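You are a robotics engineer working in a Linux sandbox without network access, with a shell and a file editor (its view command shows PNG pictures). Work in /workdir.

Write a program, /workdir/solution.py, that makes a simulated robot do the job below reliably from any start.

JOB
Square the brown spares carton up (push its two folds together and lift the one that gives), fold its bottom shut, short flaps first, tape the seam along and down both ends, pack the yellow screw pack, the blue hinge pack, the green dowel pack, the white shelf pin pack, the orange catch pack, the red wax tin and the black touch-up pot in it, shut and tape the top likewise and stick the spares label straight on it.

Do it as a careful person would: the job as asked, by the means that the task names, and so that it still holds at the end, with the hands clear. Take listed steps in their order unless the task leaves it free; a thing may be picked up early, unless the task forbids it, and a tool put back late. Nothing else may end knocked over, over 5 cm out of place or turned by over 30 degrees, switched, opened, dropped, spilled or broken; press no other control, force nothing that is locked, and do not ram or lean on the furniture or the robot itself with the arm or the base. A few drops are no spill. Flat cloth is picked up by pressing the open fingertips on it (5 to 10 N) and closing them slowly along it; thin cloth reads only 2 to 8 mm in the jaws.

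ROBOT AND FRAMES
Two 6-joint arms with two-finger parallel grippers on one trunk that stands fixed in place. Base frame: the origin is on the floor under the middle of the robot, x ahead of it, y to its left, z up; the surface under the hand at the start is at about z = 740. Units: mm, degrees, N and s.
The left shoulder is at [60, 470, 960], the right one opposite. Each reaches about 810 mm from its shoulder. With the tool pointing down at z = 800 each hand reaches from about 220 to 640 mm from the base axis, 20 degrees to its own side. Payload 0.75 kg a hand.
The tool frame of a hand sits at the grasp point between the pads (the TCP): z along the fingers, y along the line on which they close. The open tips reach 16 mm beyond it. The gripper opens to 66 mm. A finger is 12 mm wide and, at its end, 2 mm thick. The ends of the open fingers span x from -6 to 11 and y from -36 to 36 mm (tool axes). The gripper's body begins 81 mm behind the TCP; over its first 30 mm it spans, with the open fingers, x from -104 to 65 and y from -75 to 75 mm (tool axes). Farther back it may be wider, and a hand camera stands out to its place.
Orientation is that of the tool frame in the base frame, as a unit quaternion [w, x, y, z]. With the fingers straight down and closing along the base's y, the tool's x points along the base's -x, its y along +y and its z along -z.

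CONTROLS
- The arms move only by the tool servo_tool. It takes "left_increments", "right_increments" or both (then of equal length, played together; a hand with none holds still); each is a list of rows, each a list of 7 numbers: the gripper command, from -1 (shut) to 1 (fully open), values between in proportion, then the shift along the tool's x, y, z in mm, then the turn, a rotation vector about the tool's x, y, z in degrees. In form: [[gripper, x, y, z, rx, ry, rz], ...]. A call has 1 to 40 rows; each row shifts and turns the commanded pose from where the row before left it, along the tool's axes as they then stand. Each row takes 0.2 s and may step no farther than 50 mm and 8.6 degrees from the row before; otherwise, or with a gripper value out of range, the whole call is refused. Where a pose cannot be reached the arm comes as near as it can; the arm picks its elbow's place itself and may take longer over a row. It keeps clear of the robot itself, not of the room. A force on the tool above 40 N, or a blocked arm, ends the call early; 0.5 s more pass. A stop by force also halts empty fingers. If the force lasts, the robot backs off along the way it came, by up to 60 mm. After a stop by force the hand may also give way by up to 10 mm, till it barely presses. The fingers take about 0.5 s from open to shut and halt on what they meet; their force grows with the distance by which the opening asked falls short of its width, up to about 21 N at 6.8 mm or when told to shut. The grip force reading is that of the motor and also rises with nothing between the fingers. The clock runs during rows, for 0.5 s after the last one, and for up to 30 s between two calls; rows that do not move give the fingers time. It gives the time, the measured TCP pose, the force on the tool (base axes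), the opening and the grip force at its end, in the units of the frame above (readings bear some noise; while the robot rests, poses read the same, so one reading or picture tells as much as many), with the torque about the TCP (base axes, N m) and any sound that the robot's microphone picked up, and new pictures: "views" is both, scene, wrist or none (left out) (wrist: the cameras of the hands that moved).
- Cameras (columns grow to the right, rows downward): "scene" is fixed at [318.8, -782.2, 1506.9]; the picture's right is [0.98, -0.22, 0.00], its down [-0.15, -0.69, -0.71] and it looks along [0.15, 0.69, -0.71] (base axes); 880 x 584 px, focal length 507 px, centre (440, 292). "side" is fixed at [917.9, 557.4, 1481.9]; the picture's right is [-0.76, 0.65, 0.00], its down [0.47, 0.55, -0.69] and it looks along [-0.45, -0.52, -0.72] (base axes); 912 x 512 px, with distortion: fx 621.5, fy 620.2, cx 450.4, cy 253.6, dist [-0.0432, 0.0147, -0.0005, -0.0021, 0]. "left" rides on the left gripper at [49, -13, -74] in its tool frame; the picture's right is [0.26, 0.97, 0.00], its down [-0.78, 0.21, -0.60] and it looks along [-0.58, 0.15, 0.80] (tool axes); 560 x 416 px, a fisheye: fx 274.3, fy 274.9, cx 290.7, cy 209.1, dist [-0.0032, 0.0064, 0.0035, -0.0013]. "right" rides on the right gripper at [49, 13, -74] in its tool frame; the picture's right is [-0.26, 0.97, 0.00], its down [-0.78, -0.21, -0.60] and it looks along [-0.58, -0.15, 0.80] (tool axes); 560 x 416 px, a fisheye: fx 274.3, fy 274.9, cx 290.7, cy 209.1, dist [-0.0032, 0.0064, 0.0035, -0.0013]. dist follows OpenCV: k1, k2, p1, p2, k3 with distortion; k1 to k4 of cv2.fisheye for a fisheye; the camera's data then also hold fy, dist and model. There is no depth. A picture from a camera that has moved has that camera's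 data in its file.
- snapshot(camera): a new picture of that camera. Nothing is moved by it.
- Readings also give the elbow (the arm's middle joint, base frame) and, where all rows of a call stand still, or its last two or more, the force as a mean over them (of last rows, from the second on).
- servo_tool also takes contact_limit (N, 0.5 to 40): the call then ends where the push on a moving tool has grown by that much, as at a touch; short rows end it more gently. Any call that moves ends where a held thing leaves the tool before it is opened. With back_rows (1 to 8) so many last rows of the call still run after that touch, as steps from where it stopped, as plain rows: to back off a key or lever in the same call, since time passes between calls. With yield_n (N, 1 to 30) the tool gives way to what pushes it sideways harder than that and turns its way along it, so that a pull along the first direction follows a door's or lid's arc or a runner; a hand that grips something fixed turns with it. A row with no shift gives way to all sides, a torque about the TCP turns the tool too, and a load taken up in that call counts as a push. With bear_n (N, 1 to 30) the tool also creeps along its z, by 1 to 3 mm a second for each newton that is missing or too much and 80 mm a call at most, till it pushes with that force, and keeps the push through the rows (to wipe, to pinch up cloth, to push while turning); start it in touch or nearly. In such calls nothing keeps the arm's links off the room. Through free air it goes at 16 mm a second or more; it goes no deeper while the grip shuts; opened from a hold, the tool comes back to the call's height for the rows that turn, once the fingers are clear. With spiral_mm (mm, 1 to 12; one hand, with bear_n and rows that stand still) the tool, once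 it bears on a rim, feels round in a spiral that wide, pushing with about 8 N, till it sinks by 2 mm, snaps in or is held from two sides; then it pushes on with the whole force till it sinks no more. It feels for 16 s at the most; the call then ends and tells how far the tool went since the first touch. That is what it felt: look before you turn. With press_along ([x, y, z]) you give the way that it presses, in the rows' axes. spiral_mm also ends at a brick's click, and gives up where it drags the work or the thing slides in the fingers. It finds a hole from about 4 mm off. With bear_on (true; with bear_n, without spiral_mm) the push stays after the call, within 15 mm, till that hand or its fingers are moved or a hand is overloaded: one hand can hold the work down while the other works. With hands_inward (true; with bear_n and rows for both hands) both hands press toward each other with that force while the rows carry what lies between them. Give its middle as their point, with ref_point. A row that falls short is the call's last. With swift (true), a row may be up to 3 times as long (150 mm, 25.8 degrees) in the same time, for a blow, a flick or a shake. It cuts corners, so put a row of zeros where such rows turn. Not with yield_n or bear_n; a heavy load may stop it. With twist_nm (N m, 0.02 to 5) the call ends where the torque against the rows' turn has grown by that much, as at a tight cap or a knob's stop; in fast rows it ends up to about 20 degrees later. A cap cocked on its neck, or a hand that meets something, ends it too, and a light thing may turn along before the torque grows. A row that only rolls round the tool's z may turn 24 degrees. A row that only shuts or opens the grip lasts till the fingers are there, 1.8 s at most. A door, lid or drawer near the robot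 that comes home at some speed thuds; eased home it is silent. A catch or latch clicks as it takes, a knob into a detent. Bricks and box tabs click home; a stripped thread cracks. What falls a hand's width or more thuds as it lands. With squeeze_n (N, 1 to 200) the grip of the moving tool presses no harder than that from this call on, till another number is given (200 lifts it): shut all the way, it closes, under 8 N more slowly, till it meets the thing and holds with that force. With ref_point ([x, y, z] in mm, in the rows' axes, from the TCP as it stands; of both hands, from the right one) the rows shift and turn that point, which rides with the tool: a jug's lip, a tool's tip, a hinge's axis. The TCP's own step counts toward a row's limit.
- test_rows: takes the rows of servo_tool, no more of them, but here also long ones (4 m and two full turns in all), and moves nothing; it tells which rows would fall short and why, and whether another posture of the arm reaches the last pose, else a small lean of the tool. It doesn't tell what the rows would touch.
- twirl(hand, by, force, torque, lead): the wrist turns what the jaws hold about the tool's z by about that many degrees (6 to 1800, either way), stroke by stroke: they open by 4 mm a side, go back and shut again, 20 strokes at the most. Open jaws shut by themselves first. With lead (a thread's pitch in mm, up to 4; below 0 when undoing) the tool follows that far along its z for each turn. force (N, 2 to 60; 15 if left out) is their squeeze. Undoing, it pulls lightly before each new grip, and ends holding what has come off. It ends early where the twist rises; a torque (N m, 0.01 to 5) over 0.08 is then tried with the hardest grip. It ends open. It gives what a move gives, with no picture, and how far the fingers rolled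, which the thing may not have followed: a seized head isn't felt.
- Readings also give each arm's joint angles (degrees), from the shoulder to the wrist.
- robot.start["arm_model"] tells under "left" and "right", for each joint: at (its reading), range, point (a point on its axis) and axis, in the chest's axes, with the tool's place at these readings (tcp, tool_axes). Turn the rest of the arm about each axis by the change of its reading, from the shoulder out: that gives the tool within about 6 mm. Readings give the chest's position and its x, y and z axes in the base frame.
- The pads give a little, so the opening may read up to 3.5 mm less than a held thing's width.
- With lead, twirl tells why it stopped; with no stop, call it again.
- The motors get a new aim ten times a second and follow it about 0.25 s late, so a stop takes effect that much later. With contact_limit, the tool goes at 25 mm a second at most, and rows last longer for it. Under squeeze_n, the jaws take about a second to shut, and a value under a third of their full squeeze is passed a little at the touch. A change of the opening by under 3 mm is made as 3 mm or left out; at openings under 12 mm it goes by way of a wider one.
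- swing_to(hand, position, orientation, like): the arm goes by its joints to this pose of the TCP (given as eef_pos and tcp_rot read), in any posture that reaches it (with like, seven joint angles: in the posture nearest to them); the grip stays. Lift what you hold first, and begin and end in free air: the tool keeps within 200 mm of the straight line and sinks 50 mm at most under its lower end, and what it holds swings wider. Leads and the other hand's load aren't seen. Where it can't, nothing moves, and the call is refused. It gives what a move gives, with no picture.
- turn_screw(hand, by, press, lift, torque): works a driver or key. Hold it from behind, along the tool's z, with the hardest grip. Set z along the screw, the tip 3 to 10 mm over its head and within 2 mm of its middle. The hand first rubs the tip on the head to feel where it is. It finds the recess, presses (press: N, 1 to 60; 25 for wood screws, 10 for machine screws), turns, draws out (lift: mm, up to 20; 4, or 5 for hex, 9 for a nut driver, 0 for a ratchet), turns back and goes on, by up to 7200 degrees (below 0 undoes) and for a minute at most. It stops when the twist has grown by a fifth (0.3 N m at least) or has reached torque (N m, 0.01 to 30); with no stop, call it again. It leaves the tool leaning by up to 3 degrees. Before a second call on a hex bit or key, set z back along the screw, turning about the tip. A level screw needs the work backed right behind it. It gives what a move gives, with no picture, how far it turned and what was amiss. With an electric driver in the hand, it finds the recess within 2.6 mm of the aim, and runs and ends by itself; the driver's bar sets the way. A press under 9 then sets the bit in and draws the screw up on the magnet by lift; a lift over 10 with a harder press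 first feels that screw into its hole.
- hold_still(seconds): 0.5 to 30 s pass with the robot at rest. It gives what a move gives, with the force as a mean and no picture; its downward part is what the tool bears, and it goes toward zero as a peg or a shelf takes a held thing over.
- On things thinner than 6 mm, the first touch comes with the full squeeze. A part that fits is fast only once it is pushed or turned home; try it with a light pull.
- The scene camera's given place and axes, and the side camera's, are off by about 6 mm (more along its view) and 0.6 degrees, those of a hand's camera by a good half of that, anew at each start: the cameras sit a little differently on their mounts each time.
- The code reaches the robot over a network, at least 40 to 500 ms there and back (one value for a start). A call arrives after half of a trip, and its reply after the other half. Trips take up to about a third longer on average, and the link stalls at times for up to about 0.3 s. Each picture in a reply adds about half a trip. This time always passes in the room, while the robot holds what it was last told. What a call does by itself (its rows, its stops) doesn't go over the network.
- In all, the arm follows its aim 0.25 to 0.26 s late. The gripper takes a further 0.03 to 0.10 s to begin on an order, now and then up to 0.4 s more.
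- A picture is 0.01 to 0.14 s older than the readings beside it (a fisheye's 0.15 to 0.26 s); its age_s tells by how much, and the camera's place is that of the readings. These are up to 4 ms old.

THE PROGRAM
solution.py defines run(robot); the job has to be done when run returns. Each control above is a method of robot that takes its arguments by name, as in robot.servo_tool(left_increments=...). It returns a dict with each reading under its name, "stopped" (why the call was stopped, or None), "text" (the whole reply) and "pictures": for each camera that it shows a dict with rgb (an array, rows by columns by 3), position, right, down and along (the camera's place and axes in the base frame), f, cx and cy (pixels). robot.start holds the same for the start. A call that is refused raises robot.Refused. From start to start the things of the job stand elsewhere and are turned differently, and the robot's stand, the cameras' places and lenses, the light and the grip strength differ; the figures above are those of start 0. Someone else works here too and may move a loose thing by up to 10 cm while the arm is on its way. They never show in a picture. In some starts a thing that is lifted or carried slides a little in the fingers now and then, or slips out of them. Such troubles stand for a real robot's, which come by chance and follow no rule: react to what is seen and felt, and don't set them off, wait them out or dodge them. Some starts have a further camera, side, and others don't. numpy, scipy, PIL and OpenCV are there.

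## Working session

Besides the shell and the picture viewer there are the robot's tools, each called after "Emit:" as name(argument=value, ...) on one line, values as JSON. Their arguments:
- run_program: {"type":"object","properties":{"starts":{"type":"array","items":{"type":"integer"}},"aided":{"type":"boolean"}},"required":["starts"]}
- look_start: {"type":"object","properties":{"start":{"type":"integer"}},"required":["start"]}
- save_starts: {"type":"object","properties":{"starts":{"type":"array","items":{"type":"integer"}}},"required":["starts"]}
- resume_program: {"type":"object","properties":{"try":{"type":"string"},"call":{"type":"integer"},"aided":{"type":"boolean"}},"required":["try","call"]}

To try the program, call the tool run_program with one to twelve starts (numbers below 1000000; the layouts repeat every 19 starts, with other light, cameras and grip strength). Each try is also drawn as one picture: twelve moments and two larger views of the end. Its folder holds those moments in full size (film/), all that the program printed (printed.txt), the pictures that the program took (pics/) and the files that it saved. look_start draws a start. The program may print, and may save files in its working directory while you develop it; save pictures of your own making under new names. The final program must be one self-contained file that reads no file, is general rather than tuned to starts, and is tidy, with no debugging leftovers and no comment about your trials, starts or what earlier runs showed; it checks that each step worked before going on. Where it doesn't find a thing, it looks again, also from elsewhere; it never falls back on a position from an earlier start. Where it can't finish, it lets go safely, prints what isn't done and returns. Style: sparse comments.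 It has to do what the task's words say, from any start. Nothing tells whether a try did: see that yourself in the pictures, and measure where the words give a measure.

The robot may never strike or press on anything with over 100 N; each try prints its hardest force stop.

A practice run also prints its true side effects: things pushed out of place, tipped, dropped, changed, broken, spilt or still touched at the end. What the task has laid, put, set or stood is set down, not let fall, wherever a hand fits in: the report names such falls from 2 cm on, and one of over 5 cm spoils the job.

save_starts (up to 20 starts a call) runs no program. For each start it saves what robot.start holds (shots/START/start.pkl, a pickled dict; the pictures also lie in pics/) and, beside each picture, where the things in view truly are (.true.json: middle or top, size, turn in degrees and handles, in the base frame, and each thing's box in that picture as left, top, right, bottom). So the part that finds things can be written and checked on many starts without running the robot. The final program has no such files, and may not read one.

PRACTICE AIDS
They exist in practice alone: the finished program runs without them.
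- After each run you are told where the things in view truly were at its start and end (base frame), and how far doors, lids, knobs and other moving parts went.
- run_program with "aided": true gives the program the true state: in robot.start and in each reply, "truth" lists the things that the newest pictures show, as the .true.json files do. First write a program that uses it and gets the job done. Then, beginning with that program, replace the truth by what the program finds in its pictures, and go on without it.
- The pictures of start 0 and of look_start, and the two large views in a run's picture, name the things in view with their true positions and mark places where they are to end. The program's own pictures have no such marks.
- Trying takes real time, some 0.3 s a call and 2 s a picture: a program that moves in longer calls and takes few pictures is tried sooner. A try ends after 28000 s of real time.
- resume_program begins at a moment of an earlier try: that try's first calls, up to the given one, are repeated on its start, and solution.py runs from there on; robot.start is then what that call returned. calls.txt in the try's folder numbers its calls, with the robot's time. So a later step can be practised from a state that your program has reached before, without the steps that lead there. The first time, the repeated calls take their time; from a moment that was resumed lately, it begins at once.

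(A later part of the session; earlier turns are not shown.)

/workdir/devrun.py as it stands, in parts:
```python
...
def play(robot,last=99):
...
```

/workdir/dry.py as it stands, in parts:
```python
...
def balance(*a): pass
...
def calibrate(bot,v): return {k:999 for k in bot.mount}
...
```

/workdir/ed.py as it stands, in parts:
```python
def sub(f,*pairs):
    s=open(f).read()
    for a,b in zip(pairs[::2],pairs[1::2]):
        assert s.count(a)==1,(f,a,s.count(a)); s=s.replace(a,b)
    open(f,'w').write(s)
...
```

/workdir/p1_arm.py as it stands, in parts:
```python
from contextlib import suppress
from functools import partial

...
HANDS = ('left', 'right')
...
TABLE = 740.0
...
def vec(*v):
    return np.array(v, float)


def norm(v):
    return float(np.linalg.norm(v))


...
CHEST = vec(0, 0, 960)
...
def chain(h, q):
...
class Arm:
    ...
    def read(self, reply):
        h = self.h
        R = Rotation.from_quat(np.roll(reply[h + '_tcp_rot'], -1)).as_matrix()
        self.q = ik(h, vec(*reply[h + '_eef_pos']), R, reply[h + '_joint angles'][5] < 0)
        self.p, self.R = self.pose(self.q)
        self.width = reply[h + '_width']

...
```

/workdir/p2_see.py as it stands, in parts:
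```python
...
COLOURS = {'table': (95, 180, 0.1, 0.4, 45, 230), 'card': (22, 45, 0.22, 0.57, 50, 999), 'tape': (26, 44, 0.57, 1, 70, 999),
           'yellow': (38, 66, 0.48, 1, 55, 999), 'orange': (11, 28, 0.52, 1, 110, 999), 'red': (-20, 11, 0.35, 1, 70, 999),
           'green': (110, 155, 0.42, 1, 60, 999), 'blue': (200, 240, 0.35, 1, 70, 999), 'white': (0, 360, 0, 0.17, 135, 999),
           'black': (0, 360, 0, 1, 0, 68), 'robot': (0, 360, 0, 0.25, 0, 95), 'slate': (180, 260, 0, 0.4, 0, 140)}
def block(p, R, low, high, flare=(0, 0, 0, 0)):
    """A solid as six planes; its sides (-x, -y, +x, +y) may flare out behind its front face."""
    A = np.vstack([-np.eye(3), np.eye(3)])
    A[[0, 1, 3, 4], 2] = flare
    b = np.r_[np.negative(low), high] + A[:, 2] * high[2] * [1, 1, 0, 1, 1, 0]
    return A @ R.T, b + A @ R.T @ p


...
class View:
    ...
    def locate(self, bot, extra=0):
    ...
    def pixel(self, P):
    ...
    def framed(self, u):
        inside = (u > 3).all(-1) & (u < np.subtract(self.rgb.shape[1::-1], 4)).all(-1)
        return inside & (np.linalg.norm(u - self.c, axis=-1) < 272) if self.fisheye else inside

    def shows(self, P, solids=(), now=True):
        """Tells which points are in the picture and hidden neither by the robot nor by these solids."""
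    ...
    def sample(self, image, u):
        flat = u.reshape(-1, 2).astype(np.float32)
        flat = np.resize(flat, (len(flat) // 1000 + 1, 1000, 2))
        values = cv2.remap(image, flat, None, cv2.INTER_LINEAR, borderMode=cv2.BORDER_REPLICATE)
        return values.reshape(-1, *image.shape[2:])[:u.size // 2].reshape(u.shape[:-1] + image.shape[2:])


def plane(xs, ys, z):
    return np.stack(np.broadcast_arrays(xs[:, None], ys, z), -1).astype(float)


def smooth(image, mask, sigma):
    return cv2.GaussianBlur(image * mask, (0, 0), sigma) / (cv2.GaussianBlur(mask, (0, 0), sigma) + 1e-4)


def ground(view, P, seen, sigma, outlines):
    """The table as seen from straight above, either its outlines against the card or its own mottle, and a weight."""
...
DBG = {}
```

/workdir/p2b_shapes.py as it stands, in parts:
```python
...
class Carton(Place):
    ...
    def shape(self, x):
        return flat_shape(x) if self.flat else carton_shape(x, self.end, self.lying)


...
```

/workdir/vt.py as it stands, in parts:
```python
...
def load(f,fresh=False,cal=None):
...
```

```bash
cd /workdir && cat p2_see.py
```

```text
# ---------------------------------------------------------------- cameras

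TABLE_RGB = vec(106, 136, 118)
# ranges of hue, saturation and brightness, once the table has been balanced to its own colour
COLOURS = {'table': (95, 180, 0.1, 0.4, 45, 230), 'card': (22, 45, 0.22, 0.57, 50, 999), 'tape': (26, 44, 0.57, 1, 70, 999),
           'yellow': (38, 66, 0.48, 1, 55, 999), 'orange': (11, 28, 0.52, 1, 110, 999), 'red': (-20, 11, 0.35, 1, 70, 999),
           'green': (110, 155, 0.42, 1, 60, 999), 'blue': (200, 240, 0.35, 1, 70, 999), 'white': (0, 360, 0, 0.17, 135, 999),
           'black': (0, 360, 0, 1, 0, 68), 'robot': (0, 360, 0, 0.25, 0, 95), 'slate': (180, 260, 0, 0.4, 0, 140)}


def block(p, R, low, high, flare=(0, 0, 0, 0)):
    """A solid as six planes; its sides (-x, -y, +x, +y) may flare out behind its front face."""
    A = np.vstack([-np.eye(3), np.eye(3)])
    A[[0, 1, 3, 4], 2] = flare
    b = np.r_[np.negative(low), high] + A[:, 2] * high[2] * [1, 1, 0, 1, 1, 0]
    return A @ R.T, b + A @ R.T @ p


def robot_solids(h, q, width):
    p, R, axes, points = chain(h, q)
    w = width / 2
    solids = [block(p, R, (-9, w - 2, -75), (13, w + 6, 19), (0.42, 0, 0.42, 0.5)),
              block(p, R, (-9, -w - 6, -75), (13, 2 - w, 19), (0.42, 0.5, 0.42, 0)),
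              block(p, R, (-36, -80, -110), (36, 80, -58)), block(p, R, (-120, -35, -150), (0, 35, -85))]
    for a, b in zip((points[0] - 130 * Z, points[0], points[2], points[3]), (points[0], points[2], points[3], p - 105 * R[:, 2])):
        solids.append(block(a, frame(b - a, y=axes[1]), (-50, -55, -45), (50, 55, norm(b - a) + 45 * (len(solids) < 7))))
    return solids


class View:
    """A picture, with the camera's pose corrected by what the calibration has found."""

    def __init__(self, bot, name, picture):
        self.name, self.rgb = name, picture['rgb']
        self.told = vec(*picture['position']), frame(picture['along'], x=vec(*picture['right']))
        self.f, self.c = vec(picture['f'], picture.get('fy', picture['f'])), vec(picture['cx'], picture['cy'])
        self.k, self.fisheye = picture.get('dist', np.zeros(5)), picture.get('model') == 'fisheye'
        self.arms = {h: (arm.q, arm.width) for h, arm in bot.arm.items()}
        self.locate(bot)
        self.balance(bot.gain[name])

    def balance(self, gain):
        image = cv2.GaussianBlur(self.rgb * np.float32(gain), (0, 0), 0.6)
        self.hsv, self.masks = cv2.cvtColor(image, cv2.COLOR_RGB2HSV), {}
        self.tones = cv2.transform(np.log(image + 25), np.array([[0.3, 0.5, 0.2], [1.5, -1.5, 0], [0, -1.5, 1.5]]))

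    def colour(self, names):
        if names not in self.masks:
            h, s, v = np.moveaxis(self.hsv, -1, 0)
            self.masks[names] = np.any([((h - h0) % 360 <= h1 - h0) & (s0 <= s) & (s <= s1) & (v0 <= v) & (v <= v1)
                                        for h0, h1, s0, s1, v0, v1 in map(COLOURS.get, names.split())], 0).astype(np.float32)
        return self.masks[names]

    def locate(self, bot, extra=0):
        p, R = self.told
        if self.name in HANDS:
            q = self.arms[self.name][0]
            (p0, R0), (p1, R1) = fk(self.name, q), bot.arm[self.name].pose(q)
            p, R = p1 + R1 @ R0.T @ (p - p0), R1 @ R0.T @ R
        fix = bot.mount[self.name] + extra
        self.p, self.R = p + R @ fix[:3], R @ spin(fix[3:])
        self.solids = [s for h, (q, width) in self.arms.items() for s in robot_solids(h, q + bot.arm[h].offset, width)]

    def pixel(self, P):
        v, k = (P - self.p) @ self.R, self.k
        if self.fisheye:
            r = np.hypot(v[..., 0], v[..., 1]) + 1e-9
            t = np.arctan2(r, v[..., 2])
            u = v[..., :2] * (t * np.polyval([k[3], k[2], k[1], k[0], 1], np.minimum(t * t, 2)) / r)[..., None]
        else:
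            x, y = np.moveaxis(v[..., :2] / np.maximum(v[..., 2:], 1), -1, 0)
            r2 = np.minimum(x * x + y * y, 2)
            g = np.polyval([k[4], k[1], k[0], 1], r2) + 2 * (k[2] * y + k[3] * x)
            u = np.stack([x * g + k[3] * r2, y * g + k[2] * r2], -1)
        return u * self.f + self.c

    def framed(self, u):
        inside = (u > 3).all(-1) & (u < np.subtract(self.rgb.shape[1::-1], 4)).all(-1)
        return inside & (np.linalg.norm(u - self.c, axis=-1) < 272) if self.fisheye else inside

    def shows(self, P, solids=(), now=True):
        """Tells which points are in the picture and hidden neither by the robot nor by these solids."""
        seen = self.framed(self.pixel(P)) | (not now)
        for A, b in (*self.solids * now, *solids):
            room, rate = b - A @ self.p, (P - self.p) @ A.T + 1e-9
            if room.min() < 0:
                t = room / rate
                seen &= np.where(rate < 0, t, 0).max(-1) >= np.where(rate > 0, t, 1).min(-1).clip(None, 0.995)
        return seen

    def sample(self, image, u):
        flat = u.reshape(-1, 2).astype(np.float32)
        flat = np.resize(flat, (len(flat) // 1000 + 1, 1000, 2))
        values = cv2.remap(image, flat, None, cv2.INTER_LINEAR, borderMode=cv2.BORDER_REPLICATE)
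        return values.reshape(-1, *image.shape[2:])[:u.size // 2].reshape(u.shape[:-1] + image.shape[2:])


def plane(xs, ys, z):
    return np.stack(np.broadcast_arrays(xs[:, None], ys, z), -1).astype(float)


def smooth(image, mask, sigma):
    return cv2.GaussianBlur(image * mask, (0, 0), sigma) / (cv2.GaussianBlur(mask, (0, 0), sigma) + 1e-4)


def ground(view, P, seen, sigma, outlines):
    """The table as seen from straight above, either its outlines against the card or its own mottle, and a weight."""
    u, size = view.pixel(P), P[1, 0, 0] - P[0, 0, 0]
    table, card, grey = np.moveaxis(view.sample(view.layers, u), -1, 0)
    if outlines:
        mask = (table + card) * seen
        return smooth(table / (table + card + 1e-3), mask, sigma / size), cv2.GaussianBlur(mask, (0, 0), sigma / size) ** 2 * seen
    mask = cv2.erode(np.float32(table > 0.9) * seen, np.ones((3, 3)))
    image = smooth(grey, mask, sigma / size) - smooth(grey, mask, 3 * sigma / size)
    return image, cv2.GaussianBlur(mask, (0, 0), 2 * sigma / size) ** 4 * mask


def calibrate(bot, views):
    """Finds the joints' offsets and the cameras' true mounts that make all views of the table agree."""
    n, names = len(views), list(bot.mount)
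    doubt = np.array([(2, 0.7, 0.7, 4, 4, 4)] * 2 + [(3, 3, 1, 0.4, 0.4, 0.4)] + [vec(5, 5, 9, 0.6, 0.6, 0.6) * (0.55 if k in HANDS else 1) for k in names]
                     + [(0.4, 0.4, 0.4, 0.06, 0.06, 0.06)] * n).ravel()
    x = np.array([bot.left.offset, bot.right.offset, bot.left.stand, *bot.mount.values(), *np.zeros((n, 6))])
    for v in views:
        v.layers = cv2.GaussianBlur(np.dstack([v.colour('table'), v.colour('card'), np.log(v.rgb.mean(-1, np.float32) + 10)]), (0, 0), 0.9)
    for size, sigma, outlines, rounds in LEVELS:
        P = plane(np.arange(230, 1000, size), np.arange(-650, 600, size), TABLE + 5 * outlines)
        seen = [np.float32(v.shows(P) & (np.linalg.norm(P - v.p, axis=-1) < 2.6 * (v.p[2] - TABLE))) for v in views]
        for _ in range(rounds):
            images, W = np.moveaxis([ground(v, P, m, sigma, outlines) for v, m in zip(views, seen)], 1, 0)
            W *= [np.minimum(1, v.f[0] * (v.p[2] - TABLE) ** 0.5 * np.linalg.norm(P - v.p, axis=-1) ** -1.5 / 0.5) ** 2 for v in views]
            error = images - (W * images).sum(0) / (W.sum(0) + 1e-9)
            noise = (W * error ** 2).sum() / (W - W * W / (W.sum(0) + 1e-9)).sum()
            W /= [noise + smooth(e * e, w, 4 * sigma / size) for e, w in zip(error, W)]
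            mean = (W * images).sum(0) / (W.sum(0) + 1e-9)
            slope, shared = np.stack(np.gradient(mean, size), -1), (W > 0.1 * W.max(0) + 1e-6).sum(0) > 1
            shared &= cv2.erode(np.uint8(shared), np.ones((3, 3))) > 0
            slope, W, error = slope[shared], W[:, shared] * (size / sigma) ** 2 / 30, (images - mean)[:, shared]
            moves, J = np.zeros((n, 6, len(x), 6)), np.zeros((n, 6, len(slope)), np.float32)
            for i, v in enumerate(views):
                for k in (3 + names.index(v.name), i - n):
                    moves[i, :3, k, :3], moves[i, 3:, k, 3:] = v.R, np.radians(v.R)
                if v.name in HANDS:
                    _, _, axes, points = chain(v.name, v.arms[v.name][0] + bot.arm[v.name].offset)
                    moves[i, :, HANDS.index(v.name)] = np.radians(np.c_[np.cross(axes, v.p - points), axes].T)
                    moves[i, :3, 2, :3], moves[i, :, 2, 3:] = np.eye(3), np.radians(np.c_[np.cross(np.eye(3), v.p - CHEST), np.eye(3)].T)
                ray = P[shared] - v.p
                rise = np.c_[slope, -(slope * ray[:, :2]).sum(1) / ray[:, 2]]
                J[i] = np.c_[rise, np.cross(ray, rise)].T
            WJ, moves = J * W[:, None], moves.reshape(6 * n, -1)
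            common = WJ.reshape(6 * n, -1) / np.sqrt(W.sum(0))
            H = moves.T @ (block_diag(*WJ @ J.transpose(0, 2, 1)) - common @ common.T) @ moves + np.diag(doubt ** -2)
            x += np.linalg.solve(H, moves.T @ (WJ @ error[..., None]).ravel() - x.ravel() / doubt ** 2).reshape(-1, 6)
            bot.left.offset, bot.right.offset, bot.left.stand, bot.right.stand = x[[0, 1, 2, 2]]
            bot.mount.update(zip(names, x[3:]))
            for v, extra in zip(views, x[-n:]):
                v.locate(bot, extra)
        DBG.update(x=x, H=H, images=images, W=W, shared=shared, noise=noise)
        if DBG.get('trace'): print(size, sigma, np.round(x[:2].ravel(), 2).tolist(), '%.4f' % noise ** 0.5)
    own = images[:, shared]
    rest = ((W * own).sum(0) - W * own) / (W.sum(0) - W + 1e-9)
    W = W * (W.sum(0) > 1.1 * W)
    likeness = (W * own * rest).sum(1) / np.sqrt((W * own ** 2).sum(1) * (W * rest ** 2).sum(1) + 1e-12)
    DBG.update(likeness=likeness)
    return {name: np.median([s for s, v in zip(likeness, views) if v.name == name]) for name in names}


LEVELS = ((12, 36, True, 4), (8, 14, True, 4), (6, 8, False, 5), (4, 4, False, 5), (3, 2.5, False, 4))


def balance(bot, views):
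    table = plane(np.arange(310, 680, 5), np.arange(-500, 500, 5), TABLE)
    for name in bot.gain:
        own = [v for v in views if v.name == name]
        green = np.vstack([v.sample(v.rgb, u)[v.sample(v.colour('table'), u) > 0.99] for v in own for u in [v.pixel(table[v.shows(table)])]])
        if len(green) > 100:
            bot.gain[name] = TABLE_RGB / np.median(green, 0)
        for v in own:
            v.balance(bot.gain[name])


# ---------------------------------------------------------------- finding things

class Shape:
    """How a thing should look: short pieces of its edges, coloured spots on its faces, and solids that hide them."""

    def __init__(self, p, R, size, colours):
        self.p, self.R, self.size, self.colours = p, R, size, colours
        self.edges, self.spots, self.solids = np.zeros((0, 2, 3)), {}, []

    def line(self, *corners):
        at = np.vstack([corners[0], *(steps(a, b, self.size) for a, b in zip(corners, corners[1:]))]) @ self.R.T + self.p
        self.edges = np.vstack([self.edges, np.stack([at[:-1], at[1:]], 1)])

    def paint(self, colour, spots):
        self.spots[colour] = np.vstack([*self.spots.get(colour, []), np.reshape(spots, (-1, 3)) @ self.R.T + self.p])

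    def surround(self, colour, o, e, f):
        self.paint(colour, [o + s * e + t * f for s in np.linspace(-1, 1, 9) for t in np.linspace(-1, 1, 9) if max(abs(s), abs(t)) == 1])

    def frame(self, o, e, f, colour=None):
        """A rectangle about o with the half sides e and f."""
        self.line(o - e - f, o + e - f, o + e + f, o - e + f, o - e - f)
        if colour:
            s, t = (np.linspace(-1, 1, 2 * int(norm(d) / self.size + 1.5) + 1)[1::2] for d in (e, f))
            self.paint(colour, o + s[:, None, None] * e + t[:, None] * f)

    def panel(self, o, e, f, colour=None):
        self.frame(o, e, f, colour)
        half = vec(norm(e) - 0.5, norm(f) - 0.5, 0.1)
        self.solids.append(block(self.p + self.R @ o, self.R @ frame(np.cross(e, f), x=e), -half, half))

    def box(self, o, half, colour, top=None):
        for i, s in ((0, 1), (0, -1), (1, 1), (1, -1), (2, 1)):
            n, e, f = np.roll(np.diag(half), -i, 0)
            self.panel(o + s * n, e, f, top if i == 2 else colour)

    def drum(self, o, radius, height, colour, top=None):
        """An upright cylinder below the point o."""
        around = np.array([rot(Z, a)[0] for a in np.arange(0, 361, 20)])
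        self.line(*o + radius * around)
        if top:
            self.paint(top, o + radius * np.vstack([0.75 * around[::2], 0.4 * around[::3]]))
        if height:
            self.line(*o + radius * around - height * Z)
            self.paint(colour, [o + radius * around - k * height * Z for k in (0.3, 0.7)])
            A = np.vstack([around, Z, -Z]) @ self.R.T
            self.solids.append((A, A @ (self.p + self.R @ o) + np.r_[np.full(len(around), radius - 1), 0, height]))


def search(model, x, views, shift, turn):
    """Slides and turns the shape over the table to where its colours agree best with the pictures."""
    x, size = vec(*x), min(model(x).size * 1.3, max(3, shift / 8))
    grid = plane(*[np.arange(-shift, shift + 1, size)] * 2, 0).reshape(-1, 1, 3)
    maps = [{c: cv2.blur(np.maximum(v.colour(c), 0.4 * v.colour('robot')), (3, 3)) for c in model(x).spots} for v in views]
    best = (-1,)
    for yaw in np.linspace(-turn, turn, 1 + 2 * int(np.ceil(turn / max(3, turn / 4)))):
        shape, score = model(np.r_[x[:2], x[2] + yaw, x[3:]]), 0
        for c, spots in shape.spots.items():
            hits, count = np.full(len(grid), 0.3), 1
            for v, seen in zip(views, maps):
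                P = spots[v.shows(spots, shape.solids, shift < 50)]
                u = v.pixel(P[::len(P) // (30 if shift > 50 else 120) + 1] + grid)
                weight = 1e5 / max(norm(shape.p - v.p), 300) ** 2
                hits, count = hits + weight * np.where(v.framed(u), v.sample(seen[c], u), 0.4).sum(1), count + weight * u.shape[1]
            score = score + np.log(0.05 + hits / count) / len(shape.spots)
        score = np.exp(score) - 0.05 - 0.01 * (np.linalg.norm(grid[:, 0], axis=1) / shift + abs(yaw) / (turn + 1))
        best = max(best, (score.max(), *grid[score.argmax(), 0, :2], yaw))
    x[:3] += best[1:]
    return (x, best[0]) if size == 3 else search(model, x, views, min(24, 2 * size), turn / 5)


def ridges(view, shape, offsets):
    """For each visible piece of edge, the strength of the picture's edges along its normal, where one side has the thing's colour."""
    seen = view.shows(shape.edges.mean(1), shape.solids)
    u, normal = view.pixel(shape.edges[seen].mean(1)), np.diff(view.pixel(shape.edges[seen]), axis=1)[:, 0, ::-1] * (1, -1)
    length = np.linalg.norm(normal, axis=1)[:, None]
    normal /= length
    at = u[:, None] + offsets[:, None] * normal[:, None]
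    along, side = normal[:, None, ::-1] * (1.5, -1.5), normal[:, None] * 0.8
    slope = np.linalg.norm(sum(view.sample(view.tones, at + side + k * along) - view.sample(view.tones, at - side + k * along)
                               for k in (-1, 0, 1)), axis=-1) / 3
    own, robot = view.colour(shape.colours), view.colour('robot') * ('black' not in shape.colours)
    fits = np.maximum(view.sample(own, at + 3 * side), view.sample(own, at - 3 * side))
    clear = 1 - np.maximum(view.sample(robot, at + 4 * side), view.sample(robot, at - 4 * side))
    peak = (slope == maximum_filter1d(slope, 7)) & (slope > 0.04) & view.framed(at)
    return peak * fits * clear * slope / (slope + 0.1) * np.minimum(length / 3, 1), seen, u, normal


def support(shape, views):
    return sum((ridges(v, shape, np.arange(-6, 6.1, 0.5))[0][:, 4:-4].max(1) - 0.25).sum() for v in views)


def scan(model, x, views, k, values):
    """Tries one parameter over its whole range."""
    tries = [np.r_[x[:k], value, x[k + 1:]] for value in (x[k], *values)]
    return tries[np.argmax([support(model(y), views) + 3 * (y is tries[0]) for y in tries])]


def fit(model, x, spread, views):
    """Moves the shape's parameters till its edges lie on the pictures' edges; also gives the share that do."""
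    x, start, free = vec(*x), vec(*x), np.flatnonzero(spread)
    spread = vec(*spread)[free]
    for width, blur in ((18, 1.8), (9, 1.2), (5, 0.8)):
        shape, offsets, J, S = model(x), np.arange(-width, width, 1 / 3), [], []
        moved = np.array([model(x + 0.01 * e).edges.mean(1) for e in np.eye(len(x))[free]])
        for v in views:
            strength, seen, u, normal = ridges(v, shape, offsets)
            J.append(((v.pixel(moved[:, seen]) - u) * normal).sum(-1).T / 0.01)
            S.append(strength)
        J, S, dx = np.vstack(J), np.vstack(S), np.zeros(len(free))
        soft = np.pad(gaussian_filter1d(S, 3 * blur), ((0, 0), (1, 1)))
        for k in [*range(len(free))] * 2 * (width > 5):
            tries = np.linspace(-1, 1, 61) * spread[k] * width / 18
            cells = ((J @ dx)[:, None] + J[:, k, None] * (tries - dx[k]) + width) * 3 + 1.5
            score = np.take_along_axis(soft, cells.clip(0, soft.shape[1] - 1).astype(int), 1).sum(0)
            dx[k] = tries[(score - 1e-3 * np.abs(tries) / spread[k]).argmax()]
        for _ in range(12):
            near = S * np.exp(-0.5 * ((offsets - (J @ dx)[:, None]) / blur) ** 2)
            weight, found = near.max(1), offsets[near.argmax(1)]
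            dx = np.linalg.solve(J.T * weight @ J + np.diag(4 / spread ** 2), J.T @ (weight * found) + (start - x)[free] * 4 / spread ** 2)
        x[free] += dx
    DBG.update(n=len(weight), sd=np.sqrt(np.diag(np.linalg.inv(J.T * weight @ J + np.diag(4 / spread ** 2)))))
    return x, (weight > 0.15).sum() / (len(weight) + 10)


DBG = {}
```

```bash
cd /workdir && cat p2b_shapes.py; cat vt.py; cat t13.py; cat t14.py; cat t18.py
```

```text
# ---------------------------------------------------------------- the things

LONG, WIDE, HIGH_WALL, FLAP, CARD = 122.0, 87.0, 101.0, 87.0, 3.5  # half sizes between mid-planes; wall, flap, thickness
RIM = {'bottom': TABLE + 186.5, 'top': TABLE + 103}  # height of the long flaps' creases with that end up
BOARD, FLOOR, FEEDER, HANDLE = TABLE + 9, TABLE + 7.5, TABLE + 84, TABLE + 38
# size, and the size of the white label on top
SPARES = {'yellow screw pack': ((72, 48, 35), (63, 36)), 'blue hinge pack': ((76, 44, 26), (67, 33)),
          'green dowel pack': ((68, 45, 40), (60, 33)), 'white shelf pin pack': ((56, 40, 30), (49, 30)),
          'orange catch pack': ((64, 40, 28), (57, 29)), 'red wax tin': ((52, 52, 24), (45, 45)),
          'black touch-up pot': ((42, 42, 40), (34, 34))}


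class Place:
    """Level axes: a along a thing (a carton's toward the right hand's end), b across it."""

    def __init__(self, pose, z):
        self.pose, self.o, self.R = vec(*pose[:3]), vec(pose[0], pose[1], z), rot(Z, pose[2])
        self.a, self.b, self.yaw = self.R[:, 0], self.R[:, 1], pose[2]

    def at(self, *v):
        return self.o + self.R @ vec(*v)


class Carton(Place):
    """x holds the pose, the shear and the angles of the left and right short flap and the near and far long one, 0 straight, 90 shut."""

    def __init__(self, x, end, lying):
        super().__init__(x, TABLE if lying else RIM[end])
        self.x, self.end, self.lying = vec(*x), end, lying
        self.shear, self.short, self.long, self.flat = self.x[3], self.x[4:6], self.x[6:], x[3] < 15

    def but(self, pose=None, shear=90, short=None, long=None, end=None, lying=False):
        flaps = [old if new is None else [new] * 2 for old, new in ((self.short, short), (self.long, long))]
        return Carton(np.r_[self.pose if pose is None else pose, shear, flaps[0], flaps[1]], end or self.end, lying)

    def shape(self, x):
        return flat_shape(x) if self.flat else carton_shape(x, self.end, self.lying)


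def flat_shape(x):
    """The folded carton, placed by the middle of the wall that lies on the table."""
    shape = Shape(vec(x[0], x[1], TABLE), rot(Z, x[2]), 10, 'card')
    for s in (-1, 1):
        shape.line(vec(47, 50 * s, 12), vec(47, 133.5 * s, 12), vec(-118, 133.5 * s, 8), vec(-118, 50 * s, 8))
        shape.line(vec(51, 50 * s, 13), vec(51, 137.5 * s, 13), vec(286, 137.5 * s, 12), vec(286, 50 * s, 12))
    shape.line(vec(-121, -47, 6), vec(-121, 47, 6))
    shape.line(vec(289, -47, 11), vec(289, 47, 11))
    shape.paint('card', plane(np.linspace(-112, 280, 17), np.linspace(-127, 127, 11), 11))
    shape.surround('table', 84 * X, 215 * X, 150 * Y)
    return shape


def carton_shape(x, end, lying):
    """The carton with that end up or, if it lies, toward the robot."""
    shear, flaps = x[3], x[4:]
    across, R = vec(cs(shear), sn(shear), 0), rot(Z, x[2])
    shape = Shape(vec(x[0], x[1], TABLE), R, 12, 'card tape')
    shape.surround('table', 0 * Z, 150 * X, (150 if lying else 112) * Y)
    if lying:
        shape.R = R @ rot(X, 90)
        shape.p = shape.p + shape.R @ (WIDE * across + vec(0, CARD, HIGH_WALL) / 2)
    else:
        shape.p = vec(x[0], x[1], RIM[end])
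    sides = [(s * LONG * X, across, s * np.cross(across, Z), WIDE, 4) for s in (-1, 1)] + [(s * WIDE * across, X, s * Y, LONG, 0) for s in (-1, 1)]
    for (middle, along, out, half, drop), angle in zip(sides, flaps):
        wall = middle + out * CARD / 2
        depth = HIGH_WALL + (2 if end == 'top' else -drop)
        shape.panel(wall - Z * (depth + drop) / 2, along * (half + CARD / 2), Z * (depth - drop) / 2, 'card tape')
        up = (Z * cs(angle) - out * sn(angle)) * FLAP / 2
        shape.panel(middle - Z * drop + up, along * (half - 4), up, 'card tape')
        if end == 'bottom':
            shape.panel(wall - Z * (depth + FLAP / 2 - 0.75), along * (half - 4), Z * (FLAP / 2 - 0.75), 'card tape')
    return shape


def spare_shape(x, name):
    """One of the spares standing upright: x holds its pose and the height of its foot."""
    (length, width, height), label = SPARES[name]
    colour = name.split()[0]
    shape = Shape(vec(x[0], x[1], x[3]), rot(Z, x[2]), 6, colour + ' white')
    shape.surround('card table', 0 * Z, X * (length / 2 + 7), Y * (width / 2 + 7))
    if length == width:
        shape.drum(Z * height, length / 2, height, colour)
        shape.drum(Z * height, label[0] / 2, 0, None, 'white')
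    else:
        half = vec(length, width, height) / 2
        for s in (-1, 1):
            shape.panel(half * (s, 0, 1), half * Y, half * Z, colour)
            shape.panel(half * (0, s, 1), half * X, half * Z)
        shape.panel(Z * height, half * X, half * Y)
        shape.frame(Z * height, X * label[0] / 2, Y * label[1] / 2, 'white')
        shape.surround(colour, Z * height, X * (label[0] + length) / 4, Y * (label[1] + width) / 4)
    return shape


def label_shape(x):
    shape = Shape(vec(x[0], x[1], x[3]), rot(Z, x[2]), 6, 'white')
    shape.frame(0 * Z, 57 * X, 38 * Y, 'white')
    shape.surround('card tape robot black slate', 0 * Z, 68 * X, 49 * Y)
    return shape


def gun_shape(p, R):
    shape = Shape(p, R, 8, 'red tape black')
    shape.drum(vec(131, 29, 25), 37.7, 0, None, 'red')
    shape.drum(vec(131, 29, 25), 54.6, 48, 'tape')
    shape.drum(vec(236, -30, 29.5), 12, 0, None, 'black')
    shape.box(8 * X, vec(64, 11.5, 14), 'red', 'red')
    return shape


def lying_gun(x):
    return gun_shape(vec(x[0], x[1], HANDLE), rot(Z, x[2]))
"vision test helpers"
import pickle,time,sys,glob,os
for _f in ('p1_arm.py','p2_see.py','p2b_shapes.py','p2c_look.py'): exec(compile(open(_f).read(),_f,'exec'))
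np.set_printoptions(precision=1,suppress=True,linewidth=200)
class Rb: pass
def draw(v,shape,W=400,pad=25):
    E=shape.edges; seen=v.shows(E.mean(1),shape.solids); u=v.pixel(E)
    if seen.sum()<3: lo,hi=np.zeros(2,int),np.array(v.rgb.shape[1::-1])
    else:
        lo,hi=u[seen].reshape(-1,2).min(0)-pad,u[seen].reshape(-1,2).max(0)+pad; c=(lo+hi)/2; r=max((hi-lo)[0],(hi-lo)[1]*4/3)/2; lo,hi=c-[r,r*.75],c+[r,r*.75]
    s=W/(hi[0]-lo[0]); im=cv2.warpAffine((255*(v.rgb[...,::-1]/255.)**0.8).astype(np.uint8),np.array([[s,0,-s*lo[0]],[0,s,-s*lo[1]]]),(W,W*3//4),flags=cv2.INTER_CUBIC)
    for a in (u[seen].mean(1)-lo)*s: cv2.circle(im,(int(a[0]*8),int(a[1]*8)),9,(255,255,0),-1,cv2.LINE_AA,3)
    return im
def sheet(ims,cols,lab=None):
    for i,im in enumerate(ims):
        if lab: cv2.putText(im,str(lab[i]),(3,14),0,0.45,(0,255,255),1)
    while len(ims)%cols: ims.append(ims[0]*0)
    cv2.imwrite('v/a.png',np.vstack([np.hstack(ims[i:i+cols]) for i in range(0,len(ims),cols)]))
def load(f,fresh=False,cal=None):
    d=pickle.load(open(f,'rb')); bot=Rb(); bot.arm={h:Arm(h) for h in HANDS}; bot.left,bot.right=bot.arm.values(); bot.mount,bot.gain=d['mount'],d['gain']
    for h in HANDS: bot.arm[h].offset=d['offset'][h]*(not fresh); bot.arm[h].stand=d.get('stand',np.zeros(6))*(not fresh)
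    if fresh: bot.mount={k:np.zeros(6) for k in bot.mount}; bot.gain={k:np.ones(3) for k in bot.mount}
    cal=os.path.dirname(f)+'/../cal.pkl'
    if not fresh and os.path.exists(cal) and '/062_' in f: bot.left.offset,bot.right.offset,bot.left.stand,bot.mount=pickle.load(open(cal,'rb')); bot.right.stand=bot.left.stand
    views=[]
    for name,raw,arms in d['views']:
        for h,(q,w) in arms.items(): a=bot.arm[h]; a.q,a.width=q,w; a.p,a.R=a.pose(q)
        views.append(View(bot,name,{**raw,'rgb':cv2.imdecode(raw['rgb'],1)}))
    return bot,views,d
def looks(pat,what=None):
    for f in sorted(glob.glob(f'runs/{pat}/looks/*.pkl')):
        if what is None or pickle.load(open(f,'rb'))['what'] in what: yield f
"t13.py RUNPAT : pictures of the last look"
exec(open('vt.py').read())
ims=[];lab=[]
for pat in sys.argv[1].split(','):
    f=list(looks(pat))[int(sys.argv[2]) if len(sys.argv)>2 else -1]; bot,views,d=load(f)
    for v in views:
        if len(sys.argv)>3 and v.name not in sys.argv[3].split(','): continue
        ims.append(cv2.resize(v.rgb[...,::-1],(520,370),interpolation=cv2.INTER_AREA)); lab.append(pat+' '+v.name)
sheet(ims,3,lab)
"t14.py RUN idx[,idx] : zoomed raw crops of the carton in looks"
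exec(open('vt.py').read())
ims=[];lab=[]
def crop(v,c,r,W=520):
    P=c+r*np.array([(x,y,z) for x in(-1,1) for y in(-1,1) for z in(-.5,.3)]); u=v.pixel(P); lo,hi=u.min(0),u.max(0); m=(lo+hi)/2; h=max((hi-lo)[0],(hi-lo)[1]*4/3)/2; lo=m-[h,h*.75]; s=W/(2*h)
    return cv2.warpAffine((255*(v.rgb[...,::-1]/255.)**0.8).astype(np.uint8),np.array([[s,0,-s*lo[0]],[0,s,-s*lo[1]]]),(W,W*3//4),flags=cv2.INTER_CUBIC)
for pat in sys.argv[1].split(','):
  L=list(looks(pat))
  for i in sys.argv[2].split(','):
    bot,views,d=load(L[int(i)]); x=d.get('true'); x=d['guess'] if x is None else x
    for v in sorted(views,key=lambda v:v.name):
        if len(sys.argv)>3 and v.name not in sys.argv[3].split(','): continue
        ims.append(crop(v,vec(x[0],x[1],RIM[d['carton'][0]]),110)); lab.append(f'{pat} {i} {v.name} {d["step"][1]}')
sheet(ims,4 if len(ims)%3 else 3,lab)
"jumps of things between looks"
import glob,pickle,sys,numpy as np
for r in sorted(glob.glob('runs/'+sys.argv[1])):
    prev={}; out=[]
    for f in sorted(glob.glob(r+'/looks/*.pkl')):
        d=pickle.load(open(f,'rb'))
        for k,t in d['truth'].items():
            if 'centre' not in t or 'flap' in k or 'wall' in k or (k=='carton' and d['step'][0]>1): continue
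            c=np.array(t['centre'])
            if k in prev and np.linalg.norm(c-prev[k])>16 and not(d['step'][0]>=11 and ('pack' in k or 'tin' in k or 'pot' in k) and c[1]<150): out.append('%s@%d:%s'%(k[:12],d['step'][0],(c-prev[k]).round().astype(int).tolist()))
            prev[k]=c
    print(r[5:],*out)
print(sorted(prev))
```

```bash
cd /workdir && export OMP_NUM_THREADS=1 && for s in 0 2 3 5 6; do grep -E "take_label|lay_label" runs/065_start$s/trace.txt | head -14 | sed -E 's/.* w ([-0-9.]+).*/\1/' | tr '\n' ' '; echo; done; python t18.py '065_start[023568]' | head -6; cat > t30.py <<'E'
exec(open('vt.py').read())
import resource,cProfile,pstats
rss=lambda:resource.getrusage(0).ru_maxrss//1024
print('base',rss())
bot,views,d=load('runs/065_start0/looks/001.pkl',fresh=True); print(d['what'],len(views),'loaded',rss())
t=time.process_time(); balance(bot,views); print('bal',rss(),time.process_time()-t)
t=time.process_time(); pr=cProfile.Profile(); pr.enable(); r=calibrate(bot,views); pr.disable(); print('cal',rss(),time.process_time()-t,r,bot.left.offset,bot.right.offset)
pstats.Stats(pr).sort_stats('tottime').print_stats(8)
E
python t30.py 2>&1 | cut -c1-170 | grep -v '^$'
```

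```text
32.8 32.8 32.8 32.8 32.8 32.8 32.8 2.1 0.2 0.2 0.2 0.2 0.2 0.2 
32.7 32.7 32.7 32.7 32.7 32.7 4.3 0.7 0.3 0.3 0.3 0.3 0.3 0.3 
32.8 32.8 32.8 32.8 32.8 32.8 32.8 1.9 0.0 0.0 
32.7 32.7 32.7 32.7 32.7 32.7 32.7 2.2 0.0 0.0 
32.8 32.8 32.8 32.8 32.8 32.8 32.8 0.2 0.0 0.0 
065_start0 carton@1:[74, 22, 0] red carton t@5:[97, 135, 238] red carton t@5:[-16, 12, 59] red carton t@5:[-202, 118, 10] red carton t@7:[129, -264, -307] yellow screw@10:[-56, -271, -3] red carton t@19:[82, 156, 169] red carton t@19:[-18, 9, 43] red carton t@19:[-217, 84, 8] red carton t@19:[158, -251, -220] spares label@21:[-83, 409, 21]
065_start2 carton@1:[89, 20, 0] green dowel @1:[0, 19, 0] red carton t@5:[90, 134, 235] red carton t@5:[-25, 5, 59] red carton t@5:[-205, 112, 17] red carton t@6:[144, -253, -311] yellow screw@10:[-6, -274, -3] red carton t@19:[79, 145, 168] red carton t@19:[-27, 3, 46] red carton t@19:[-208, 105, 13] red carton t@19:[155, -253, -227] spares label@21:[-85, 397, 21]
065_start3 carton@1:[19, 33, 0] red carton t@5:[100, 132, 237] red carton t@5:[-21, 9, 63] red carton t@5:[-205, 116, 11] red carton t@6:[130, -257, -311] yellow screw@10:[-284, -343, -3] red carton t@19:[91, 139, 167] red carton t@19:[-20, 11, 47] red carton t@19:[-210, 106, 11] red carton t@19:[136, -257, -225] spares label@20:[-17, -3, 37] spares label@20:[-24, 128, 154] spares label@20:[11, -24, -9] spares label@20:[-51, -173, 5] spares label@20:[-74, 406, 23] spares label@20:[129, -237, -28] spares label@20:[-51, -173, 6] spares label@20:[-78, 488, -41] spares label@21:[-33, 12, -126]
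065_start5 carton@1:[45, -17, 0] red carton t@5:[75, 138, 237] red carton t@5:[-18, 11, 61] red carton t@5:[-201, 123, 11] red carton t@6:[154, -273, -309] yellow screw@10:[-34, -332, -3] white shelf @12:[-63, -67, 0] red carton t@19:[61, 146, 169] red carton t@19:[-20, 10, 46] red carton t@19:[-205, 111, 9] red carton t@19:[159, -266, -224] spares label@20:[-17, -5, 37] spares label@20:[-44, 139, 154] spares label@20:[7, -26, -10] spares label@20:[-28, -181, 5] spares label@20:[-96, 496, -40] spares label@21:[-8, -4, -124]
065_start6 carton@1:[46, 28, 0] red carton t@5:[64, 135, 238] red carton t@5:[-20, 7, 64] red carton t@5:[-205, 114, 8] red carton t@6:[167, -257, -310] yellow screw@10:[4, -283, -3] red carton t@19:[54, 145, 168] red carton t@19:[-18, 10, 47] red carton t@19:[-207, 110, 10] red carton t@19:[170, -263, -225] spares label@20:[-17, -1, 37] spares label@20:[-36, 2, 87] spares label@20:[-35, 4, 36]
065_start8 carton@1:[51, 22, 0] green dowel @1:[-1, 20, 0] red carton t@5:[79, 114, 236] red carton t@5:[-18, 12, 62] red carton t@5:[-199, 119, 11]
base 80
tour 22 loaded 246
bal 270 0.8220868960000001
cal 568 15.137504675000002 {'scene': np.float32(0.8702546), 'right': np.float32(0.8954385), 'left': np.float32(0.79632497), 'side': np.float32(0.88982683)} [-0.1 -0.1 -0.
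         1554556 function calls in 15.254 seconds
   Ordered by: internal time
   List reduced from 169 to 8 due to restriction <8>
   ncalls  tottime  percall  cumtime  percall filename:lineno(function)
     7000    7.988    0.001    7.988    0.001 {method 'reduce' of 'numpy.ufunc' objects}
      110    2.248    0.020    9.890    0.090 p2_see.py:81(shows)
        1    1.106    1.106   15.254   15.254 p2_see.py:118(calibrate)
      594    0.939    0.002    1.028    0.002 p2_see.py:64(pixel)
     3058    0.556    0.000    0.556    0.000 {GaussianBlur}
      484    0.285    0.001    0.285    0.001 {remap}
      484    0.188    0.000    1.687    0.003 p2_see.py:106(ground)
```

```bash
cd /workdir && export OMP_NUM_THREADS=1 && cp p1_arm.py old/p1_065.py && cp p2_see.py old/p2_065.py && cp p2c_look.py old/p2c_065.py && cp p3_job.py old/p3_065.py && cp p4_run.py old/p4_065.py && cat ed.py && python - <<'E'
from ed import *
sub('p1_arm.py','from functools import partial','from functools import cached_property, partial')
block('p2_see.py','        self.locate(bot)\n        self.balance(bot.gain[name])','    def locate(self',
'''        self.gain, self.masks = bot.gain[name], {}
        self.locate(bot)

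    def balanced(self):
        return cv2.GaussianBlur(self.rgb * np.float32(self.gain), (0, 0), 0.6)

    @cached_property
    def tones(self):
        return cv2.transform(np.log(self.balanced() + 25), np.array([[0.3, 0.5, 0.2], [1.5, -1.5, 0], [0, -1.5, 1.5]]))

    def colour(self, names):
        if names not in self.masks:
            h, s, v = cv2.split(cv2.cvtColor(self.balanced(), cv2.COLOR_RGB2HSV))
            self.masks[names] = np.any([((h - h0) % 360 <= h1 - h0) & (s0 <= s) & (s <= s1) & (v0 <= v) & (v <= v1)
                                        for h0, h1, s0, s1, v0, v1 in map(COLOURS.get, names.split())], 0).astype(np.float32)
        return self.masks[names]

''')
E
sed -n 28,60p p2_see.py
```

```text
def sub(f,*pairs):
    s=open(f).read()
    for a,b in zip(pairs[::2],pairs[1::2]):
        assert s.count(a)==1,(f,a,s.count(a)); s=s.replace(a,b)
    open(f,'w').write(s)
def block(f,start,end,new):
    s=open(f).read(); assert s.count(start)==1,(start,s.count(start)); i=s.index(start); j=s.index(end,i+1) if end else len(s); open(f,'w').write(s[:i]+new+s[j:])


class View:
    """A picture, with the camera's pose corrected by what the calibration has found."""

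    def __init__(self, bot, name, picture):
        self.name, self.rgb = name, picture['rgb']
        self.told = vec(*picture['position']), frame(picture['along'], x=vec(*picture['right']))
        self.f, self.c = vec(picture['f'], picture.get('fy', picture['f'])), vec(picture['cx'], picture['cy'])
        self.k, self.fisheye = picture.get('dist', np.zeros(5)), picture.get('model') == 'fisheye'
        self.arms = {h: (arm.q, arm.width) for h, arm in bot.arm.items()}
        self.gain, self.masks = bot.gain[name], {}
        self.locate(bot)

    def balanced(self):
        return cv2.GaussianBlur(self.rgb * np.float32(self.gain), (0, 0), 0.6)

    @cached_property
    def tones(self):
        return cv2.transform(np.log(self.balanced() + 25), np.array([[0.3, 0.5, 0.2], [1.5, -1.5, 0], [0, -1.5, 1.5]]))

    def colour(self, names):
        if names not in self.masks:
            h, s, v = cv2.split(cv2.cvtColor(self.balanced(), cv2.COLOR_RGB2HSV))
            self.masks[names] = np.any([((h - h0) % 360 <= h1 - h0) & (s0 <= s) & (s <= s1) & (v0 <= v) & (v <= v1)
                                        for h0, h1, s0, s1, v0, v1 in map(COLOURS.get, names.split())], 0).astype(np.float32)
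        return self.masks[names]

    def locate(self, bot, extra=0):
        p, R = self.told
        if self.name in HANDS:
            q = self.arms[self.name][0]
            (p0, R0), (p1, R1) = fk(self.name, q), bot.arm[self.name].pose(q)
```

```bash
cd /workdir && export OMP_NUM_THREADS=1 && python - <<'E'
from ed import *
block('p2_see.py','        seen = self.framed(self.pixel(P)) | (not now)','    def sample(',
'''        seen, rays = self.framed(self.pixel(P)).ravel() | (not now), np.float32(P - self.p).reshape(-1, 3).T
        for A, b in (*self.solids * now, *solids):
            room = np.float32(b - A @ self.p)[:, None]
            if room.min() < 0:
                rate = np.float32(A) @ rays + 1e-9
                t = room / rate
                seen &= np.where(rate < 0, t, 0).max(0) >= np.where(rate > 0, t, 0.995).min(0).clip(None, 0.995)
        return seen.reshape(P.shape[:-1])

''')
sub('p2_see.py','''        inside = (u > 3).all(-1) & (u < np.subtract(self.rgb.shape[1::-1], 4)).all(-1)
        return inside & (np.linalg.norm(u - self.c, axis=-1) < 272) if self.fisheye else inside
''','''        x, y, (rows, columns, _) = u[..., 0], u[..., 1], self.rgb.shape
        inside = (x > 3) & (y > 3) & (x < columns - 4) & (y < rows - 4)
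        return inside & ((x - self.c[0]) ** 2 + (y - self.c[1]) ** 2 < 272 ** 2) if self.fisheye else inside
''')
block('p2_see.py','def calibrate(bot, views):','def balance(bot, views):',
'''def camera_moves(bot, views):
    """How each view's place and axes change with the unknowns: joint offsets, the stand, the mounts and each view's own play."""
    n, names = len(views), list(bot.mount)
    moves = np.zeros((n, 6, 3 + len(names) + n, 6))
    for i, v in enumerate(views):
        for k in (3 + names.index(v.name), i - n):
            moves[i, :3, k, :3], moves[i, 3:, k, 3:] = v.R, np.radians(v.R)
        if v.name in HANDS:
            _, _, axes, points = chain(v.name, v.arms[v.name][0] + bot.arm[v.name].offset)
            moves[i, :, HANDS.index(v.name)] = np.radians(np.c_[np.cross(axes, v.p - points), axes].T)
            moves[i, :3, 2, :3], moves[i, :, 2, 3:] = np.eye(3), np.radians(np.c_[np.cross(np.eye(3), v.p - CHEST), np.eye(3)].T)
    return moves.reshape(6 * n, -1)


def compare(views, P, seen, sigma, outlines):
    """The normal equations for moving the views onto their common picture of the table, and how like the others each is."""
    size = P[1, 0, 0] - P[0, 0, 0]
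    images, W = np.stack([ground(v, P, m, sigma, outlines) for v, m in zip(views, seen)], 1)
    for w, v in zip(W, views):
        w *= np.minimum(1, v.f[0] * (v.p[2] - TABLE) ** 0.5 * np.linalg.norm(P - v.p, axis=-1) ** -1.5 / 0.5) ** 2
    error = (images - (W * images).sum(0) / (W.sum(0) + 1e-9)) ** 2
    noise = (W * error).sum() / (W - W * W / (W.sum(0) + 1e-9)).sum()
    for w, e in zip(W, error):
        w /= noise + smooth(e, w, 4 * sigma / size)
    mean, shared = (W * images).sum(0) / (W.sum(0) + 1e-9), (W > 0.1 * W.max(0) + 1e-6).sum(0) > 1
    shared &= cv2.erode(np.uint8(shared), np.ones((3, 3))) > 0
    slope, images, W = np.stack(np.gradient(mean, size), -1)[shared], images[:, shared], W[:, shared] * np.float32((size / sigma) ** 2 / 30)
    J, H, g = np.zeros((len(views), 6, len(slope)), np.float32), [], []
    for i, (v, w) in enumerate(zip(views, W)):
        ray = P[shared] - v.p
        rise = np.c_[slope, -(slope * ray[:, :2]).sum(1) / ray[:, 2]]
        j = np.c_[rise, np.cross(ray, rise)].T
        J[i] = j * w
        H.append(J[i] @ j.T)
        g.append(J[i] @ (images[i] - mean[shared]))
    J = J.reshape(6 * len(views), -1)
    J /= np.sqrt(W.sum(0))
    rest = ((W * images).sum(0) - W * images) / (W.sum(0) - W + 1e-9)
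    W *= W.sum(0) > 1.1 * W
    likeness = (W * images * rest).sum(1) / np.sqrt((W * images ** 2).sum(1) * (W * rest ** 2).sum(1) + 1e-12)
    return block_diag(*H) - J @ J.T, np.ravel(g), likeness


def calibrate(bot, views):
    """Finds the joints' offsets and the cameras' true mounts that make all views of the table agree."""
    n, names = len(views), list(bot.mount)
    doubt = np.ravel([(2, 0.7, 0.7, 4, 4, 4)] * 2 + [(3, 3, 1, 0.4, 0.4, 0.4)]
                     + [vec(5, 5, 9, 0.6, 0.6, 0.6) * (0.55 if k in HANDS else 1) for k in names] + [(0.4, 0.4, 0.4, 0.06, 0.06, 0.06)] * n)
    x = np.array([bot.left.offset, bot.right.offset, bot.left.stand, *bot.mount.values(), *np.zeros((n, 6))])
    for v in views:
        v.layers = cv2.GaussianBlur(np.dstack([v.colour('table'), v.colour('card'), np.log(v.rgb.mean(-1, np.float32) + 10)]), (0, 0), 0.9)
        v.masks.clear()
    for size, sigma, outlines, rounds in ((12, 36, True, 4), (8, 14, True, 4), (6, 8, False, 5), (4, 4, False, 5), (3, 2.5, False, 4)):
        P = plane(np.arange(230, 1000, size), np.arange(-650, 600, size), TABLE + 5 * outlines)
        seen = [v.shows(P) & (np.linalg.norm(P - v.p, axis=-1) < 2.6 * (v.p[2] - TABLE)) for v in views]
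        for _ in range(rounds):
            (H, g, likeness), moves = compare(views, P, seen, sigma, outlines), camera_moves(bot, views)
            x += np.linalg.solve(moves.T @ H @ moves + np.diag(doubt ** -2), moves.T @ g - x.ravel() / doubt ** 2).reshape(-1, 6)
            bot.left.offset, bot.right.offset, bot.left.stand, bot.right.stand = x[[0, 1, 2, 2]]
            bot.mount.update(zip(names, x[3:]))
            for v, extra in zip(views, x[-n:]):
                v.locate(bot, extra)
    DBG.update(likeness=likeness)
    return {name: np.median([s for s, v in zip(likeness, views) if v.name == name]) for name in names}


''')
sub('p2_see.py','''        for v in own:
            v.balance(bot.gain[name])
''','''        for v in own:
            v.gain, v.masks = bot.gain[name], {}
''')
sub('t30.py','bot.left.offset,bot.right.offset)','np.round(bot.left.offset,2).tolist(),np.round(bot.right.offset,2).tolist(),np.round(d["offset"]["left"],2).tolist(),np.round(d["offset"]["right"],2).tolist())')
E
python t30.py 2>&1 | cut -c1-370 | grep -v '^$'
```

```text
base 80
tour 22 loaded 106
bal 127 0.2753614160000001
cal 258 6.699050518 {'scene': np.float32(0.870254), 'right': np.float32(0.895473), 'left': np.float32(0.79628253), 'side': np.float32(0.8899096)} [-0.06, -0.07, -0.02, 1.2, 0.21, 2.14] [1.66, 0.03, -0.07, -3.88, -1.56, -2.67] [-0.06, -0.07, -0.02, 1.2, 0.21, 2.14] [1.66, 0.03, -0.07, -3.88, -1.56, -2.67]
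         1554171 function calls in 6.648 seconds
   Ordered by: internal time
   List reduced from 173 to 8 due to restriction <8>
   ncalls  tottime  percall  cumtime  percall filename:lineno(function)
      110    1.094    0.010    1.430    0.013 p2_see.py:84(shows)
       22    0.968    0.044    3.711    0.169 p2_see.py:136(compare)
      594    0.906    0.002    0.986    0.002 p2_see.py:66(pixel)
     6806    0.802    0.000    0.802    0.000 {method 'reduce' of 'numpy.ufunc' objects}
     3102    0.570    0.000    0.570    0.000 {GaussianBlur}
      484    0.242    0.000    0.242    0.000 {remap}
      484    0.179    0.000    1.579    0.003 p2_see.py:110(ground)
```

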